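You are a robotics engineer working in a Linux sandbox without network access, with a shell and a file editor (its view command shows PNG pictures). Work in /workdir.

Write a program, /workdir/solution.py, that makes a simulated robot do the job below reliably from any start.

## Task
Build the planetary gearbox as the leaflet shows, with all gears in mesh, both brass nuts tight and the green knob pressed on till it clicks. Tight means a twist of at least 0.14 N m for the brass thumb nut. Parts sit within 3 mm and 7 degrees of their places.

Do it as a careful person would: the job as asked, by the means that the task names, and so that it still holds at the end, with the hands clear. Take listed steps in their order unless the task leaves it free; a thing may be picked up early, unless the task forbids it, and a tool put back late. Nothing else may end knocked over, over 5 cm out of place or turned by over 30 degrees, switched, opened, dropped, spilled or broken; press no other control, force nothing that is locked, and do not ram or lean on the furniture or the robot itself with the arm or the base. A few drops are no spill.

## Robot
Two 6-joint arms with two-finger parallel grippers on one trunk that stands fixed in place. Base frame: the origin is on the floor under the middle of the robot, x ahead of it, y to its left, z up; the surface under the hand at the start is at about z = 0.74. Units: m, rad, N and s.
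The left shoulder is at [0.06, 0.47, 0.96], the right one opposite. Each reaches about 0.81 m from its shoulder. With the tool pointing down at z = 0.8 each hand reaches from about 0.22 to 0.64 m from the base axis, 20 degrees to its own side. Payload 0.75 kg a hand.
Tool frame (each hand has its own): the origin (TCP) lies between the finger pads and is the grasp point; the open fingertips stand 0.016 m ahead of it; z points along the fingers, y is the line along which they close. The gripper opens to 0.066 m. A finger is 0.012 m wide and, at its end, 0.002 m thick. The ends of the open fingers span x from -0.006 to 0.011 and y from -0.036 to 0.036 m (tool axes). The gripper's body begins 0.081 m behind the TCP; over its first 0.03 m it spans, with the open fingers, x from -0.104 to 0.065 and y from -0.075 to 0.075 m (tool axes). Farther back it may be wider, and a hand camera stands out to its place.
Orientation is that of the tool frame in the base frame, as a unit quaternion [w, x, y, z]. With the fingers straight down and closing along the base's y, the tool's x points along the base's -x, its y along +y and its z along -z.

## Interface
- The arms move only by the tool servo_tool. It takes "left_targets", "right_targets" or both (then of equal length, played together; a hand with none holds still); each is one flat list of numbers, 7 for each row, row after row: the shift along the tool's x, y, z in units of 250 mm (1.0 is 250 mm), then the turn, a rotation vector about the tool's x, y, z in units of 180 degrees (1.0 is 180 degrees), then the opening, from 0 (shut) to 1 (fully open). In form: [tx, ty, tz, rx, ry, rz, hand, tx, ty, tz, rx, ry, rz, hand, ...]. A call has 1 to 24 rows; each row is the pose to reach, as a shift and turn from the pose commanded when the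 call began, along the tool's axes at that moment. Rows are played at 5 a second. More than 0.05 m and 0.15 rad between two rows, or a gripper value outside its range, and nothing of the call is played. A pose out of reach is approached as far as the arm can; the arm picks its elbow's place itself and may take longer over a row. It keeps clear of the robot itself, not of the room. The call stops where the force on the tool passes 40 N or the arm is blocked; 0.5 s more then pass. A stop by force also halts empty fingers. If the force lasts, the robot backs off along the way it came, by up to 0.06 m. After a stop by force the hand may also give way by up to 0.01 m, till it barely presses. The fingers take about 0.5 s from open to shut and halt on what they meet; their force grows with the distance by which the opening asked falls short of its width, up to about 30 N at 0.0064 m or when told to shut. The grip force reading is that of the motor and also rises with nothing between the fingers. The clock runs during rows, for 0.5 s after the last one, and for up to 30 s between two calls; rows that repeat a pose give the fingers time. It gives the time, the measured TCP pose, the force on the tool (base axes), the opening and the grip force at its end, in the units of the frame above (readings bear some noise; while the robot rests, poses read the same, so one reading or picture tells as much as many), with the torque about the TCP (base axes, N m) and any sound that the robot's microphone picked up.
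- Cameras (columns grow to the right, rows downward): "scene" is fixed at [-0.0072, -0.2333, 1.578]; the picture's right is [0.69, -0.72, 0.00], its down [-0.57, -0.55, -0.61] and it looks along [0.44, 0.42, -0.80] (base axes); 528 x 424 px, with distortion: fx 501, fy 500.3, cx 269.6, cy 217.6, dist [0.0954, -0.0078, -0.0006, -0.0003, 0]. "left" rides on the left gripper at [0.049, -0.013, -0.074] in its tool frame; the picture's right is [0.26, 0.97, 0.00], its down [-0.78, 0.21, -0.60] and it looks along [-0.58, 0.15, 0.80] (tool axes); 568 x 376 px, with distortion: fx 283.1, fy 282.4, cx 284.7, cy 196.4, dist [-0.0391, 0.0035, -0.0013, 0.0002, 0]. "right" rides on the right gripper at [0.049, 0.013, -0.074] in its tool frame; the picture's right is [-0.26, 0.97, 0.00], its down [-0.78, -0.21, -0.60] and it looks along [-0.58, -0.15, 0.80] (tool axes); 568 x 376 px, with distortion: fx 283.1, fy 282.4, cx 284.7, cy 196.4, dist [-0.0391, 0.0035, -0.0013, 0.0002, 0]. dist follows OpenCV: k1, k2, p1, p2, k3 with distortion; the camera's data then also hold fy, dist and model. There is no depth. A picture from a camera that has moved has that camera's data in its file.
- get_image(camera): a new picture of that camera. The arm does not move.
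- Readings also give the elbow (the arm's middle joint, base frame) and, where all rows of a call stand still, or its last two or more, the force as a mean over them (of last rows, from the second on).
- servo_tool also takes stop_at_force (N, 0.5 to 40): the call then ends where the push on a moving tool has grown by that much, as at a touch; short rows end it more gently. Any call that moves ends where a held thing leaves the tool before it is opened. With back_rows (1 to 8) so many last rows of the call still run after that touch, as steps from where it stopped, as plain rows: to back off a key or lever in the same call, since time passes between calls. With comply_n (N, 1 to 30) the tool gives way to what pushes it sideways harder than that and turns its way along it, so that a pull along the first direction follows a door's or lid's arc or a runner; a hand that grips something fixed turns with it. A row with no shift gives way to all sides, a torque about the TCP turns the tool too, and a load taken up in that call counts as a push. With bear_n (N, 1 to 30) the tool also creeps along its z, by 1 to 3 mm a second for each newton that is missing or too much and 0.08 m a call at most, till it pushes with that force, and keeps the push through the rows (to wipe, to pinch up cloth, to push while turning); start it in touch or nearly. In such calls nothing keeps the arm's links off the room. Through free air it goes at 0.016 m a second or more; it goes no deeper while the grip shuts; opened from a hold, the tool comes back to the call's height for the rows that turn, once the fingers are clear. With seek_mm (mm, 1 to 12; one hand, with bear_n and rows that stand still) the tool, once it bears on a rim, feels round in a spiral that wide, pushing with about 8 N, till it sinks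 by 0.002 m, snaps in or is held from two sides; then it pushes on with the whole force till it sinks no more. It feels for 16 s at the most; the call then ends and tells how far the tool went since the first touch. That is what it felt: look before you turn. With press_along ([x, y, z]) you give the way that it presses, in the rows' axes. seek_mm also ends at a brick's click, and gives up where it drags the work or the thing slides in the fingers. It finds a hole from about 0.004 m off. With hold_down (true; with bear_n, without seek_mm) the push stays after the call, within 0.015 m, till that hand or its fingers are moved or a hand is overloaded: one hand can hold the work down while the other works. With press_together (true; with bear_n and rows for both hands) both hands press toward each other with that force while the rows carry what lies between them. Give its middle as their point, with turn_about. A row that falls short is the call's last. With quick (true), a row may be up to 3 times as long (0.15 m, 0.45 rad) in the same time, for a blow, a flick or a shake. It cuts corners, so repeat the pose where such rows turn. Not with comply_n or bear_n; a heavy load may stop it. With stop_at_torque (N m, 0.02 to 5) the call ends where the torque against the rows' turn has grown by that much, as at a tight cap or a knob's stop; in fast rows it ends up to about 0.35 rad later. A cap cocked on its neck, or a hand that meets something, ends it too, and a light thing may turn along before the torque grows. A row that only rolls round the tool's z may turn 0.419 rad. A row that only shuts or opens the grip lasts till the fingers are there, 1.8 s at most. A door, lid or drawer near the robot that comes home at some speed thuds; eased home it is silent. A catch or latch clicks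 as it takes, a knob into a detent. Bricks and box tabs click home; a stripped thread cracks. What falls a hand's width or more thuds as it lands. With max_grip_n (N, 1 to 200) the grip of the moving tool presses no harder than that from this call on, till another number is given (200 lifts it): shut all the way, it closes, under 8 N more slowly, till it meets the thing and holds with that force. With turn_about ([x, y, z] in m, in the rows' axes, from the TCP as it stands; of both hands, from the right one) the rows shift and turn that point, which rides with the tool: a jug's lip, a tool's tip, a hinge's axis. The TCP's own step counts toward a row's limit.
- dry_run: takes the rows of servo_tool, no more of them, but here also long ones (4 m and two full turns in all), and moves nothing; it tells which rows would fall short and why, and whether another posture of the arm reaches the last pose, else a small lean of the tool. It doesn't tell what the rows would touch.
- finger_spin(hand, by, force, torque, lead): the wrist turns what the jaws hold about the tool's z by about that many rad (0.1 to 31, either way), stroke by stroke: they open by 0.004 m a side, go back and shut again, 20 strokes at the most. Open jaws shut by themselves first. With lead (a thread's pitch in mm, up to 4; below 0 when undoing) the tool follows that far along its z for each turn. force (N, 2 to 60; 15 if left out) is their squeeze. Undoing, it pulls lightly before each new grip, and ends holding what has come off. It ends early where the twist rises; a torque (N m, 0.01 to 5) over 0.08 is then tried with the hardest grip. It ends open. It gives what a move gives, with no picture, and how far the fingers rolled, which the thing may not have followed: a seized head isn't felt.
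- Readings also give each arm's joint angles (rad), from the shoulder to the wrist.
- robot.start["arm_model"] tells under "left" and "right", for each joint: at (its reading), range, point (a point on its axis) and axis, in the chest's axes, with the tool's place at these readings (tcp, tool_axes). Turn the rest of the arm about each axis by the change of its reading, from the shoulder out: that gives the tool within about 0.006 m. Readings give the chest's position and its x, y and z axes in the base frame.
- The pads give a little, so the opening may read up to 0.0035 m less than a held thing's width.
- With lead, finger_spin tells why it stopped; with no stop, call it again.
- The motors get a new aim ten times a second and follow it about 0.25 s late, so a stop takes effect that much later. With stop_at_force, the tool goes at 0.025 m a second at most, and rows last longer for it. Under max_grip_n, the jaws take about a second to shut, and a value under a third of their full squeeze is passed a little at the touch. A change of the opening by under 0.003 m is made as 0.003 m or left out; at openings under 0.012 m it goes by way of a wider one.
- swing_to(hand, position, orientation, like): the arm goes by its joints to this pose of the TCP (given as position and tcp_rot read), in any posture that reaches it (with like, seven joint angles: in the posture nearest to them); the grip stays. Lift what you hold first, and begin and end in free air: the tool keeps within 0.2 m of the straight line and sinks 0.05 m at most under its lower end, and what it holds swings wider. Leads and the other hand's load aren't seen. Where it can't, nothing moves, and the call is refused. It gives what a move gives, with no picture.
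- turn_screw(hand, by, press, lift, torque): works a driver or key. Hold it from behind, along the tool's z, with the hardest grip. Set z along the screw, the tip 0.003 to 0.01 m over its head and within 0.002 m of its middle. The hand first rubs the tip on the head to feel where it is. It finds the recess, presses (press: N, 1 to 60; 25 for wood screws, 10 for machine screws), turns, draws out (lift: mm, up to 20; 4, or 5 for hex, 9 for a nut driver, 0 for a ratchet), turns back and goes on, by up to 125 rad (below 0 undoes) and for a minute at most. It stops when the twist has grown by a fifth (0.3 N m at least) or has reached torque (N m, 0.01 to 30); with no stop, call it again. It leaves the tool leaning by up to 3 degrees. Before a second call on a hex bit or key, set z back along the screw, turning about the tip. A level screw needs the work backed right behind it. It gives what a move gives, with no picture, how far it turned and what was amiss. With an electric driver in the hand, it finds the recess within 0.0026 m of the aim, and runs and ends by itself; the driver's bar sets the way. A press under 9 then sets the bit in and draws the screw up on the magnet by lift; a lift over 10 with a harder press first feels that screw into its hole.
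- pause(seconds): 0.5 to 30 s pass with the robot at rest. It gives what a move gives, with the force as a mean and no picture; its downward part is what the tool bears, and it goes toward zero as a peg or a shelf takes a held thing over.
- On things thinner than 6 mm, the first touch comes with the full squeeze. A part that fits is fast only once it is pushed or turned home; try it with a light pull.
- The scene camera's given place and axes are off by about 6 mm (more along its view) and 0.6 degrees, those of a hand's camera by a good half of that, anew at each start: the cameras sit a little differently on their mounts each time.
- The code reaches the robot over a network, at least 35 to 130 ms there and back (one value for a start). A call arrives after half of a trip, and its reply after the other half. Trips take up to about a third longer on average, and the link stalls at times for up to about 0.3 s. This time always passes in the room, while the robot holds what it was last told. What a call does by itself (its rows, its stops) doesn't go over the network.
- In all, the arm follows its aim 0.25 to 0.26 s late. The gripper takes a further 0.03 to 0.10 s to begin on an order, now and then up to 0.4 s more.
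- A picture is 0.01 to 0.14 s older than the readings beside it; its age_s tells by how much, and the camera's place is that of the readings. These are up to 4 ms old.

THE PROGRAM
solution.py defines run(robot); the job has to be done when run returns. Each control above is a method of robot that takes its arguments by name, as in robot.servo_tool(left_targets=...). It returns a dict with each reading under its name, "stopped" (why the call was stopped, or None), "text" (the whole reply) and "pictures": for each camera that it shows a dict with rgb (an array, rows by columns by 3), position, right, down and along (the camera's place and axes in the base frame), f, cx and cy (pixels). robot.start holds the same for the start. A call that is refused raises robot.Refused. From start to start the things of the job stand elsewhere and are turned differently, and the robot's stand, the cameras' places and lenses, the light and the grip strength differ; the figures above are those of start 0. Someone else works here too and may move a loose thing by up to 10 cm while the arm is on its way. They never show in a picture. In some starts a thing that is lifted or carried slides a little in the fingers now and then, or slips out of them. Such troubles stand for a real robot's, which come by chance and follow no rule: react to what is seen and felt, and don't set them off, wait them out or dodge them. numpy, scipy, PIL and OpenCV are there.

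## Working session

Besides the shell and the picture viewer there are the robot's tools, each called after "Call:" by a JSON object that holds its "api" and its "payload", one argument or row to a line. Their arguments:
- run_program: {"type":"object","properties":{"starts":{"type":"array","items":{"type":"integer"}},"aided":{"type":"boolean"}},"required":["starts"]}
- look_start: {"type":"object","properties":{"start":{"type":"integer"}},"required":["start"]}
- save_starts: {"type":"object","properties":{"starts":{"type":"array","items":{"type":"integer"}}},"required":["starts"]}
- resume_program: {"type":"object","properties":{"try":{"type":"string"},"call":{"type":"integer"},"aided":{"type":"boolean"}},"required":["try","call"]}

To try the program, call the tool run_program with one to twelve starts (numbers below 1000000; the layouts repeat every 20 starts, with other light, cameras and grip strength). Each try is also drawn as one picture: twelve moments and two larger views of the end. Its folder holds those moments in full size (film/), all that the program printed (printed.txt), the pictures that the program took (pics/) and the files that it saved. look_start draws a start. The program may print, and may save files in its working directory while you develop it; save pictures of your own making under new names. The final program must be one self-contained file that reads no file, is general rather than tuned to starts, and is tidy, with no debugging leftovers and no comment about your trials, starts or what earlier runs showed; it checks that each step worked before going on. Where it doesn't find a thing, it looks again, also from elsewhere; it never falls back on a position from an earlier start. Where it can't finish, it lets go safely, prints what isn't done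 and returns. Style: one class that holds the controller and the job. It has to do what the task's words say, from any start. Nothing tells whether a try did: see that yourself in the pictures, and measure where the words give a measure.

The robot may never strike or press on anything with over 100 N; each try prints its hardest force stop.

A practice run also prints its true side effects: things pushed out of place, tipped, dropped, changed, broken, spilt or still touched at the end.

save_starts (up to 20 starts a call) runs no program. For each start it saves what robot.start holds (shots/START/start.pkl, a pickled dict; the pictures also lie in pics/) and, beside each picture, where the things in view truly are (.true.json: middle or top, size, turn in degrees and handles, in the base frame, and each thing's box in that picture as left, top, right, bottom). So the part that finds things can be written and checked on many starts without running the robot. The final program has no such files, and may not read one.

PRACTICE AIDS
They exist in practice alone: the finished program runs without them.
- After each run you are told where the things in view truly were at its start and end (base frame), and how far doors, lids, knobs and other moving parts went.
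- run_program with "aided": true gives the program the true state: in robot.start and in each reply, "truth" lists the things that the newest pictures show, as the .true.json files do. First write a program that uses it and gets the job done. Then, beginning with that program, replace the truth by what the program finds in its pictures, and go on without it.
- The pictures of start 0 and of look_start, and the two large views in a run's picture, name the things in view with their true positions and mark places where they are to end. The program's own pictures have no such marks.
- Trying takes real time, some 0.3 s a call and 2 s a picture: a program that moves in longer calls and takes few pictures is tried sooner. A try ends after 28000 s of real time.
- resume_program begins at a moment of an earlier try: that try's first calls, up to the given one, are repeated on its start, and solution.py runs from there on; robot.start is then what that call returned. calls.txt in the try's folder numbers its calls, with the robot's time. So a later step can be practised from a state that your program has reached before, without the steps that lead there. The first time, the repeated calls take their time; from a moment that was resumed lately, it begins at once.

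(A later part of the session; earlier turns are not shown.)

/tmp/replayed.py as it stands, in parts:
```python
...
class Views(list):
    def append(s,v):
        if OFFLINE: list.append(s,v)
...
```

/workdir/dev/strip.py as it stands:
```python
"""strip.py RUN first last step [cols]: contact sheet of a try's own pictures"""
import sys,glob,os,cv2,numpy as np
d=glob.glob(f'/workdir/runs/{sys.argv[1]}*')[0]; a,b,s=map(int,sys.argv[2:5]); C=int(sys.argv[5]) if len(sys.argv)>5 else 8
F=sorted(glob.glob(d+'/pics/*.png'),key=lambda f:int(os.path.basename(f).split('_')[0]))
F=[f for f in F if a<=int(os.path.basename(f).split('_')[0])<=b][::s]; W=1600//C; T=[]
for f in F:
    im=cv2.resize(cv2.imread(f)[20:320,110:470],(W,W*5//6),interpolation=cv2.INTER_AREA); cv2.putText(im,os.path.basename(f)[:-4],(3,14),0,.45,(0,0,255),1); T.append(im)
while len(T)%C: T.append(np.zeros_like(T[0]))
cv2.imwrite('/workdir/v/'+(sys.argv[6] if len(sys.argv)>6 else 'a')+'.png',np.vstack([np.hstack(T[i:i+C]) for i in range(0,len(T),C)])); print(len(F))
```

```bash
cd /workdir && python dev/strip.py 054_start407 560 990 4 8 a; sed -n 1418,1720p solution.py; cat dev/replay.py; grep -n "^KIT\|^FITS\|^SITES\|^KEYED\|^PLAUS" -A6 solution.py | head -90
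```

```text
44
    def picture(self, arm):
        """A new view from a hand's camera, placed where the filter takes that camera to be."""
        view = make_view(self.listen(self.robot.get_image(camera=arm.name))["pictures"][arm.name])
        view.arm, view.opening, view.gain = arm, arm.opening, arm.gain
        view.pose = self.hand(arm) @ arm.mount
        view.fingers = finger_planes(arm.mount, arm.opening)
        return view

    def scene(self):
        return [self.board] + self.known()

    def in_sight(self, view, body, farthest=420):
        if self.faint(body) and unit(view.pose[:3, 3] - body.pose[:3, 3])[2] < 0.75:
            return False
        points = carry(inv(view.pose) @ body.pose, body.shape.sparse)
        return ((points[:, 2] > 20) & (points[:, 2] < farthest) & inside(view, project(view, points))).mean() > 0.1

    def match(self, view):
        """Fits the camera and the known parts to a picture; notes how well each part agrees."""
        arm = view.arm
        bodies = [part for part in self.known() if self.in_sight(view, part)]
        scene, scores = self.scene(), {}
        for _ in range(2):
            slopes = np.vstack([adjoint(arm.mount) @ self.hand_slopes(arm)] + [self.part_slopes(b) for b in bodies])
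            spread = slopes @ self.spread @ slopes.T
            free, view.pose = [view] + bodies, self.hand(arm) @ arm.mount
            before = [thing.pose for thing in free]
            blur = max([np.sqrt(np.trace(spread[:3, :3])) / 150 + np.sqrt(np.trace(spread[3:6, 3:6]))]
                       + [np.sqrt(np.trace(spread[k:k + 3, k:k + 3])) / np.linalg.norm(b.pose[:3, 3] - view.pose[:3, 3])
                          for k, b in zip(range(6, 999, 6), bodies)]) * view.focal[0]
            reaches = (12, 6, 3) if blur > 4 else (6, 3)
            noise = block_diag(np.zeros((6, 6)), *(sighting_doubt(view, body) for body in bodies))
            pull, info, sets = fit([view], [self.board] + bodies, scene, free, spread + noise, reaches)
            scores.update({id(e.body): (agreement(e), len(e.uv)) for e in sets})
            for thing, where in zip(free, before):
                thing.pose = where
            good = [b for b in bodies if scores.get(id(b), (1, 0))[0] > 0.17]
            if len(good) == len(bodies):
                break
            bodies = good
        self.absorb(slopes, pull, np.linalg.solve(np.eye(len(pull)) + info @ noise, info))
        view.pose, view.scores = self.hand(arm) @ arm.mount, scores
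        for part in self.parts:
            score, count = scores.get(id(part), (0, 0))
            if count > 15:
                part.missed = part.missed + 1 if score < 0.17 else 0
        return view

    def look(self, arm):
        return self.match(self.picture(arm))

    def balance(self, view):
        """Takes the camera's colour cast from the bare board."""
        uv = np.stack(np.meshgrid(*(np.arange(10, n, 16) for n in view.size)), -1).reshape(-1, 2)
        _, _, paint, light = cast(view, rays(view, uv), self.scene())
        bare = (paint == list(PAINTS).index("wood")) & (light > 0.9)
        if bare.sum() > 30:
            view.gain = np.median(view.image[uv[bare, 1], uv[bare, 0]], 0) / PAINTS["wood"]

    def sight_board(self, view):
        """Fits the board to a picture of the fixed camera; returns the score and its pose in the base frame."""
        in_base, scene = view.pose, self.scene()
        view.pose = inv(BENCH) @ in_base
        sets = [expected_edges(view, body, scene, 200) for body in scene]
        offsets = np.stack(np.meshgrid(np.arange(-180, 181, 3), np.arange(-210, 211, 3), [0]), -1).reshape(-1, 3)
        view.pose = shift(*-offsets[sweep(sets, offsets, 1.2).argmax()]) @ view.pose
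        self.balance(view)
        sets = fit([view], scene, scene, [view], np.diag([8, 8, 8, 0.015, 0.015, 0.015]) ** 2, (5, 3))[2]
        return judge(sets), in_base @ inv(view.pose)

    def find_board(self):
        """Finds the board roughly with the fixed camera, which sets the work frame.

        The dark arms hide some of it, so each pixel is taken at its brightest over several postures.
        """
        brightest = self.robot.start["pictures"]["scene"]["rgb"]
        for waist, least in ((0, 0.35), (-0.9, 0.3), (0.4, 0.25), (0, 0.15)):
            for arm in self.arms:
                self.swing(arm, turn(z=waist * arm.side) @ self.parking(arm))
                arm.parked = not waist
            picture = self.robot.get_image(camera="scene")["pictures"]["scene"]
            brightest = np.maximum(brightest, picture["rgb"])
            score, found = self.sight_board(make_view(dict(picture, rgb=brightest)))
            if score > least:
                return self.set_frame(shift(*found[:2, 3], BENCH[2, 3]) @ turn(z=heading(found)))
        raise RuntimeError("the kit board is nowhere to be seen")

    def viewpoint(self, arm, point, distance, shun=()):
        """The handiest pose from which a hand's camera sees a point, and its cost.

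        It keeps away from the directions to shun.
        """
        turns = (about(2, np.arange(0, 360, 10) * DEG)[:, None] @ DOWN
                 @ about(1, np.arange(-40, 41, 8) * DEG)).reshape(-1, 4, 4)
        spot = np.array([49 - 0.45 * distance, 0, 0.89 * distance - 90])
        hands = shift(*point) @ turns @ shift(*-spot)
        q = self.joints(arm, hands)
        sight = unit(point - (hands @ arm.mount)[:, :3, 3])
        cost = strain(q) + 3 * (1 + sight[:, 2]) + 0.12 * np.abs(q - arm.q).max(1)
        for direction in shun:
            cost += 1.5 * np.exp(-((sight - direction) ** 2).sum(1) / 0.12)
        k = np.flatnonzero(np.isfinite(cost))
        cost[k] += np.clip(12 - clearance(hands[k], np.vstack(hand_skin(WIDE)), fenced(self.terrain(), 10)), 0, 99)
        return hands[cost.argmin()], cost.min()

    def orient(self, view):
        """Fits a hand's camera to the board from a rough pose, and takes its colour cast; returns the score.

        It begins at several rolls about the line of sight, and then refines the best fit.
        """
        guess, scene, trials = view.pose, self.scene(), []
        self.balance(view)
        for roll in (-5, -2, 2, 5, 0, 0):
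            view.pose = guess @ turn(z=roll * DEG) if roll else max(trials, key=lambda trial: trial[0])[1]
            slide = best_slide([expected_edges(view, body, scene, 200) for body in scene], 78, 3)
            view.pose = view.pose @ turn(slide[1] / view.focal[1], -slide[0] / view.focal[0])
            for reaches, most in (((12, 6), 6), ((4,), 4)):
                sets = fit([view], scene, scene, [view], np.diag([most] * 3 + [most / 150] * 3) ** 2, reaches, 200)[2]
            trials.append((judge(sets), view.pose))
        score, view.pose = max(trials, key=lambda trial: trial[0])
        self.balance(view)
        return score

    def calibrate(self, arm):
        """Finds the camera's place in the hand from the fingers, and the arm's from the board."""
        given = make_view(self.robot.start["pictures"][arm.name]).pose
        arm.mount, arm.gain = inv(tool_pose(self.robot.start, arm.name) @ TIP) @ given, np.ones(3)
        self.travel(arm, self.viewpoint(arm, (0, 40 * arm.side, 0), 270)[0], 22)
        views = []
        for opening in (22, 36, 50, WIDE):
            self.set_opening(arm, opening)
            views.append(self.picture(arm))
        arm.mount = fit_mount(views, arm.mount)
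        view = views[-1]
        view.pose, view.fingers = self.hand(arm) @ arm.mount, finger_planes(arm.mount, view.opening)
        others = [((0, 0, 0), 340), ((-60, 70 * arm.side, 0), 300), ((0, 0, 0), 240)]
        while self.orient(view) < 0.3 + 0.06 * len(others):
            if not others:
                raise RuntimeError(f"the {arm.name} hand's camera does not show the board")
            self.travel(arm, self.viewpoint(arm, *others.pop(0))[0], WIDE)
            view = self.picture(arm)
        arm.gain = view.gain
        for _ in range(2):
            self.learn(adjoint(arm.mount) @ self.hand_slopes(arm), gap(self.hand(arm) @ arm.mount, view.pose),
                       np.repeat([3, 0.015], 3))
        return self.match(view)

    def survey(self, arm, distance=235):
        """Pictures of an arm's own half of the table, from above."""
        views = []
        for x, y in ((-130, 30), (-130, 180), (-130, 330), (10, 340), (10, 190), (-50, 260), (-50, 110)):
            self.travel(arm, self.viewpoint(arm, (x, y * arm.side, 0), distance)[0], WIDE)
            views.append(self.look(arm))
        return views

    # ------------------------------------------------------------ finding

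    def rest(self, part):
        """If a part lies about level on the board or the table, takes it to lie just so."""
        lying = 90 in LYING.get(part.kind, []) and abs(part.pose[2, 2]) < 0.4
        if lying:
            self.reframe(part, turn(z=np.arctan2(part.pose[2, 1], part.pose[2, 0])))
        shape, where = self.shapes[part.kind], part.pose
        axis = unit(where[:3, 2] * [1, 1, 0]) if lying else np.sign(where[2, 2]) * UP
        middle = carry(where, shape.middle)
        level = shift(*middle) @ turn(*np.cross(where[:3, 2], axis)) @ shift(*-middle) @ where
        afloat = hold_on(shape, level, narrowed(np.minimum(self.ground, 0), 2))
        if where[:3, 2] @ axis > np.cos(9 * DEG) and abs(afloat) < 3:
            sigma = (0.2, 99, 99, 9, 0.01, 9) if lying else (99, 99, 0.1, 0.002, 0.002, 9)
            self.pin(part, lifted(level, -afloat), sigma)

    def settle_on(self, part, score, where):
        self.put(part, where, (1.5, 1.5, 1.5, 0.08, 0.08, 0.08))
        self.rest(part)
        part.score, part.missed = score, 0

    def views_of(self, points, distance):
        """Pictures of these points, each from another side."""
        views, shun = [], []
        arm = min(self.arms, key=lambda arm: self.viewpoint(arm, points[0], distance)[1] + 0.3 * arm.parked)
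        for point in points:
            where, cost = self.viewpoint(arm, point, distance, shun)
            if cost < 20:
                self.travel(arm, where, WIDE)
                views.append(self.look(arm))
                shun.append(unit(point - views[-1].pose[:3, 3]))
        return views

    def candidates(self, part, views, count, near=None):
        """Fits of a part at the likeliest places that these pictures show, the best first."""
        if not views:
            return []
        for view in views:
            if view.bare is None:
                read_floor(view, self.board)
        others = [other for other in self.known() if other is not part]
        found = clues(part.kind, views, others, self.ground)
        if near is None:
            found.sort(key=lambda clue: self.times(self.blanks, part, clue[1:3]))
        else:
            found = [clue for clue in found if 6 < np.hypot(*(clue[1:3] - near[:2])) < 45]
            found = [(0, *near[:2], cue) for cue in range(len(CUES[part.kind]))] + found
        fits = [best_pose(part.kind, self.shapes, clue, views, [self.board] + others, self.terrain(without=part))
                for clue in found[:count]]
        kept = []
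        for score, where in sorted(fits, key=lambda found: -found[0]):
            spot = carry(where, part.shape.middle)
            if not self.phantom(part, where) and all(np.hypot(*(spot - other)[:2]) > 9 for _, _, other in kept):
                kept.append((score * 0.7 ** (self.times(self.blanks, part, spot) * (near is None)), where, spot))
        return sorted((found[:2] for found in kept), key=lambda found: -found[0])

    def times(self, notes, part, spot):
        """How many of these notes are about this kind of part at this spot."""
        return sum(kind == part.kind and np.hypot(*(place[:2] - spot[:2])) < 10 for kind, place in notes)

    def phantom(self, part, where):
        """Tells if the fingers have twice failed to get hold of anything where a part seems to lie."""
        return self.times(self.misgrips, part, carry(where, part.shape.middle)) > 1

    def inspect(self, part):
        """Takes a close look at where a part is thought to be, and fits it anew; tells if it is there."""
        spot = carry(part.pose, part.shape.middle)
        self.loosen(part, (1, 1, 1, 0.05, 0.05, 0.05))
        views = self.views_of([spot] * 2, 135 + part.shape.hi[1])
        others = [other for other in self.scene() if other is not part]
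        guesses = [part.pose]
        if part is self.next_part() and np.hypot(*(self.home(part)[:2, 3] - spot[:2])) < 15:
            guesses.append(self.home(part))
        fits = [trial(part.kind, self.shapes, where, views, others, (1, 1, 1, 0.03, 0.03, 0.03), (4, 2.5))
                for where in guesses]
        fits[1:] = [(1.08 * score, where) for score, where in fits[1:]]  # of like fits, the seat is the likelier
        fits += self.candidates(part, views, 2 + (part.kind == "axle"), spot)
        fits = [(score, where) for score, where in fits
                if score > least_score(part.kind, where) * 0.88 ** part.searches and not self.phantom(part, where)]
        if not fits:
            self.blanks.append((part.kind, spot))
            self.forget(part)
            return False
        self.settle_on(part, *max(fits, key=lambda found: found[0]))
        return True

    def wider_views(self, part, effort):
        """Ever wider sets of pictures in which to look for a part."""
        if effort and part.last is not None:
            around = np.minimum(part.last[:2] + spun(box(-45, 45, -45, 45), 0.8), (90, np.inf))
            yield self.views_of(np.c_[around, np.zeros(4)], 250)
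        yield self.overview
        for distance in (235, 190) * (effort > 1):
            self.overview = [view for arm in self.arms for view in self.survey(arm, distance)]
            yield self.overview

    def guesses(self, part, effort):
        """The poses in which a lost part may lie, with their scores, as the search goes on."""
        for views in self.wider_views(part, effort):
            fits = self.candidates(part, views, 20 if part.kind == "axle" else 4)
            yield from fits[:1] + [found for found in fits[1:3] if found[0] > 0.5 * PLAUSIBLE]
        if effort > 1:
            yield from ((0, seat) for seat in self.seats(part)[:1 if part.kind == "carrier" else None])

    def locate(self, part, effort):
        """Makes sure of where a part lies, and searches for it if it is not there; tells if it was found.

        With effort 0 it searches the pictures at hand, with 1 the part's surroundings, with 2 everywhere.
        """
        if part.pose is not None and self.inspect(part):
            return True
        last = part.last
        for score, where in self.guesses(part, effort):
            self.settle_on(part, score, where)
            if self.inspect(part):
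                return True
            part.last = last
        return False

    def catch_up(self, sought):
        """Finds anew the other loose parts that pictures have ceased to show, as when someone has moved them."""
        for part in self.parts:
            if part is not sought and part.pose is not None and not part.parent and part.missed > 1:
                self.locate(part, 1)

    def find(self, part):
        self.catch_up(part)
        if not self.locate(part, 2):
            part.searches += 1
            raise RuntimeError(f"the {part.kind} is nowhere to be seen")
        self.catch_up(part)

    def take_stock(self):
        """Calibrates both arms, surveys the table and finds all the parts."""
        self.find_board()
        self.overview = [view for arm in self.arms[::-1] for view in [self.calibrate(arm)] + self.survey(arm)]
        for kind in CUES:
            parts = [part for part in self.parts if part.kind == kind]
            fits = self.candidates(parts[0], self.overview, 24 if kind == "axle" else len(parts) + 1)
            for part, (score, where) in zip(parts, fits):
                if score > 0.5 * PLAUSIBLE:
                    self.settle_on(part, score, where)
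            for part in parts:
                if part.score < 1.1 * PLAUSIBLE:
                    self.locate(part, 0)

    # ------------------------------------------------------------ planning

"""offline replay of a taped run with the current sources:  ns=replay(run, experiment file)"""
import sys,glob,re,pickle,os,json
sys.path.insert(0,'/workdir/dev')
import numpy as np,cv2
from plot import grid,plot
class End(BaseException): pass
class Player:
    class Refused(Exception): pass
    def __init__(s,run,stop=None):
        s.dir=glob.glob(f'/workdir/runs/{run}*')[0]; s.T=pickle.load(open(s.dir+'/tape.pkl','rb')); s.n=0; s.stop=stop; s.worst=0
        s.files=sorted(glob.glob(s.dir+'/pics/*.png'),key=lambda f:int(os.path.basename(f).split('_')[0])); s.start=s.T['start']
        first=min(int(os.path.basename(f).split('_')[0]) for f in s.files)
        for c,p in s.start['pictures'].items(): f=s.dir+f'/pics/000_{c}.png'; p['rgb']=cv2.imread(f)[:,:,::-1] if os.path.exists(f) else np.zeros((376,568,3),np.uint8)
        s.pics=s.files[len(s.files)-sum(l[0]=='get_image' for l in s.T['log']):]; s.k=0
    def __getattr__(s,name):
        def call(**k):
            if s.n>=len(s.T['log']) or s.n==s.stop: raise End('end of tape')
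            n,k0,r=s.T['log'][s.n]
            if n!=name or (name=='get_image' and k!=k0): raise End(f'diverged at {s.n}: {name} for {n}')
            s.n+=1
            if isinstance(r,str): raise s.Refused(r)
            if name=='get_image':
                r=dict(r,pictures={k['camera']:dict(r['pictures'][k['camera']],rgb=cv2.imread(s.pics[s.k])[:,:,::-1])}); s.k+=1
            return r
        return call
def code(exp=None):
    src=''.join(open(f).read() for f in sorted(glob.glob('/workdir/src/[a-z]_*.py')))
    out=re.sub(r'(?m)^( *)#~ ',r'\1',src)+'\n\n'+open('/workdir/dev/hooks.py').read()+'\n'+(open('/workdir/dev/'+exp).read() if exp else '')
    open('/tmp/replayed.py','w').write(out); ns={}; exec(compile(out,'/tmp/replayed.py','exec'),ns); return ns
def replay(run,exp,stop=None,quiet=True,ns=None):
    ns=ns or code(exp); P=Player(run,stop); ns['OFFLINE']=True; ns['SNAP']=P.T.get('snap')
    for k in ('VIEWS','TRACE','SAID','SNAPS'): ns[k].clear()
    if quiet: ns['print']=lambda *a:None
    try: ns['run'](P)
    except End as e: print(e)
    ns['P']=P; return ns
785:PLAUSIBLE = 0.33  # a middling score for a part that is there
786-TWO_FACED = ("bearing", "axle", "planet", "ring")
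787-
788-
789-def grown(mask, radius):
790-    return widened(mask.astype(np.uint8), radius) > 0
791-
--
980:SITES = {
981-    "bearing": [([0], (0, 0, 6.5), 26, ((0, 1.5, 0), (0, 0.6, 0.4), (3, 2, 0.3), (-3, 2, 0.3)))],
982-    "carrier": [([0], (18, 0, 12), 16, DEEP)],
983-    "axle": [([0], (0, 0, 17), 10, DEEP), ([0], (0, 0, 14), 10, ((0, 0, 0.6),))],
984-    "planet": [([0], (0, 0, 8), 34.4, DEEP)],
985-    "ring": [(range(25, 160, 10), (0, 48.7, 7), 10.8, DEEP)],
986-    "sun": [([0, 10, 20], (0, 0, 30), 12, DEEP), ([0], (0, 0, 15), 34.4, ((0, 2, 1.2),))],
--
1056:KEYED = {"planet": TOOTH, "ring": np.pi, "sun": TOOTH, "cover": np.pi}
1057-MESH_PLAY = 5.5 * DEG  # the chamfers of the ring turn a planet into mesh from this far off
1058-# For each kind, heights above its place: where it first meets what guides it there, where it may be
1059-# let go, and up to where it counts as seated (a nut or the knob stands proud till it is made fast);
1060-# then how far aside and how tilted it may seem at that height, where it can only be in its place.
1061:FITS = {kind: Record(entry=entry, drop=drop, seated=seated, aside=aside, slant=slant * DEG)
1062-        for kind, entry, drop, seated, aside, slant in (
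1063-            ("bearing", 5, 3, 4, 3, 6.5), ("carrier", 7, 1.5, 3.5, 4, 6.5), ("axle", 8, 1.5, 6, 7, 30),
1064-            ("planet", 16, 2, 4, 5, 10), ("ring", 30, 2, 2.2, 4, 6.5), ("sun", 14, 1, 4, 4, 8),
1065-            ("cover", 23, 3, 2.5, 4, 6.5), ("nut", 7.8, 6.3, 9.5, 3.5, 14), ("knob", 11, 4, 8.2, 3.5, 12))}
1066-# Turning a nut: the fingers' opening, the step of a stroke and the thread's pitch.
1067-NUT_GAP, NOTCH, PITCH = 30.0, 6 * DEG, 1.0
--
1075:KIT = ("bearing", "carrier", "axle", "axle", "axle", "planet", "planet", "planet",
1076-       "ring", "sun", "cover", "nut", "nut", "knob")
1077-ARM_DOUBT = np.r_[10, 10, 6, 0.015, 0.008, 0.008, 0.04, 0.04, 0.04, [0.6] * 3, [0.006] * 3, np.zeros(6)]
1078-PLAY_DOUBT = np.array([0.45, 0.45, 0.45, 0.002, 0.002, 0.002])
1079-BENCH = shift(500, 50, 752)  # the middle of the area in which the board is sought, in the base frame
1080-
1081-
```

View /workdir/v/a.png

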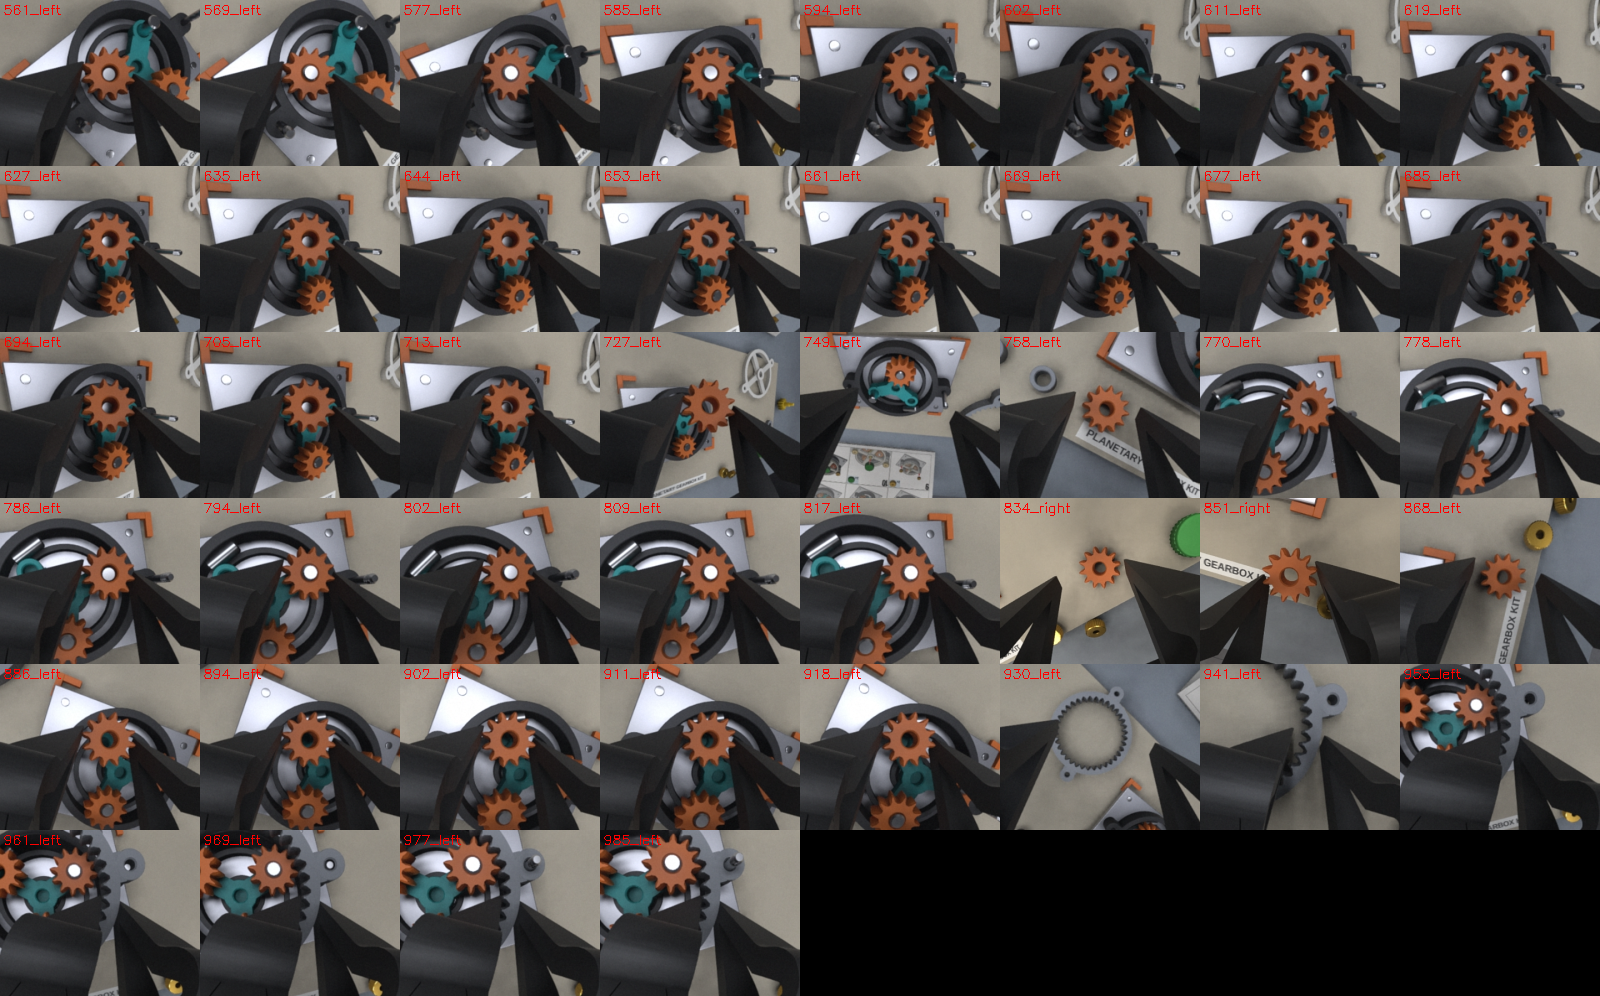

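```bash
cd /workdir; for b in 045 049 050 051 054; do stat -c '%y %n' runs/${b}_*/printed.txt | sort | sed -n '1p;$p' | cut -c12-19,36-; done; stat -c '%y %n' /tmp/final_050.py runs/052*/printed.txt runs/053*/printed.txt; nproc
cat > dev/bores.py <<'E'
"""bores.py BATCH... : for each try, the clearest picture of the three planets before the sun goes in"""
import sys,glob,os,cv2,numpy as np
from multiprocessing import Pool
def one(d):
    F=sorted(glob.glob(d+'/pics/*_left.png')+glob.glob(d+'/pics/*_right.png'),key=lambda f:int(os.path.basename(f).split('_')[0]))
    best=None
    for f in F[len(F)//5:]:
        im=cv2.imread(f); h=cv2.cvtColor(im,cv2.COLOR_BGR2HSV)
        m=((h[...,0]>3)&(h[...,0]<15)&(h[...,1]>120)&(h[...,2]>60)).astype(np.uint8)
        cs,hi=cv2.findContours(m,cv2.RETR_CCOMP,cv2.CHAIN_APPROX_NONE)
        if hi is None: continue
        holes=[]
        for c,k in zip(cs,hi[0]):
            a=cv2.contourArea(c)
            if k[3]>=0 and a>40 and a/(np.pi*cv2.minEnclosingCircle(c)[1]**2)>.55 and 5<cv2.contourArea(cs[k[3]])/a<16: holes.append((a,c.reshape(-1,2).mean(0)))
        if len(holes)==3:
            P=np.array([p for a,p in holes]); D=np.linalg.norm(P-np.roll(P,1,0),axis=1); r=np.sqrt(np.mean([a for a,p in holes])/np.pi)
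            if D.max()/D.min()<1.6 and D.mean()/r<13 and (h[...,0][tuple(P.mean(0)[::-1].astype(int))] in range(70,105) or h[...,0][tuple(P.mean(0)[::-1].astype(int))] in range(18,35) and h[...,1][tuple(P.mean(0)[::-1].astype(int))]>130):
                best=(f,P.mean(0),D.mean())
    if not best: t=np.zeros((266,266,3),np.uint8); n='none'
    else:
        f,c,s=best; k=266/(2.1*s); t=cv2.warpAffine(cv2.imread(f),np.array([[k,0,133-k*c[0]],[0,k,133-k*c[1]]]),(266,266),flags=cv2.INTER_CUBIC); n=os.path.basename(f).split('_')[0]
    cv2.putText(t,d.split('start')[1]+' '+n,(4,18),0,.6,(0,255,255),2); return t
D=[d for b in sys.argv[1:] for d in sorted(glob.glob(f'/workdir/runs/{b}_*'))]
T=Pool(4).map(one,D)
while len(T)%6: T.append(np.zeros_like(T[0]))
cv2.imwrite('/workdir/v/a.png',np.vstack([np.hstack(T[i:i+6]) for i in range(0,len(T),6)]))
E
time python dev/bores.py 050 051 054; python dev/strip.py 054_start407 700 768 1 6 b
```

```text
20:01:43 runs/045_start207/printed.txt
20:26:12 runs/045_start201/printed.txt
22:21:46 runs/049_start329/printed.txt
22:35:26 runs/049_start327/printed.txt
23:25:05 runs/050_start209/printed.txt
23:30:50 runs/050_start215/printed.txt
00:05:09 runs/051_start218/printed.txt
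00:21:15 runs/051_start401/printed.txt
01:48:47 runs/054_start405/printed.txt
02:10:31 runs/054_start407/printed.txt
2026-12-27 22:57:10.746687125 +0000 /tmp/final_050.py
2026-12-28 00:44:57.417251504 +0000 runs/052_start212/printed.txt
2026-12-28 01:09:33.269313753 +0000 runs/053_start216/printed.txt
2
22
real	0m30.113s
user	0m54.241s
sys	0m3.705s
```

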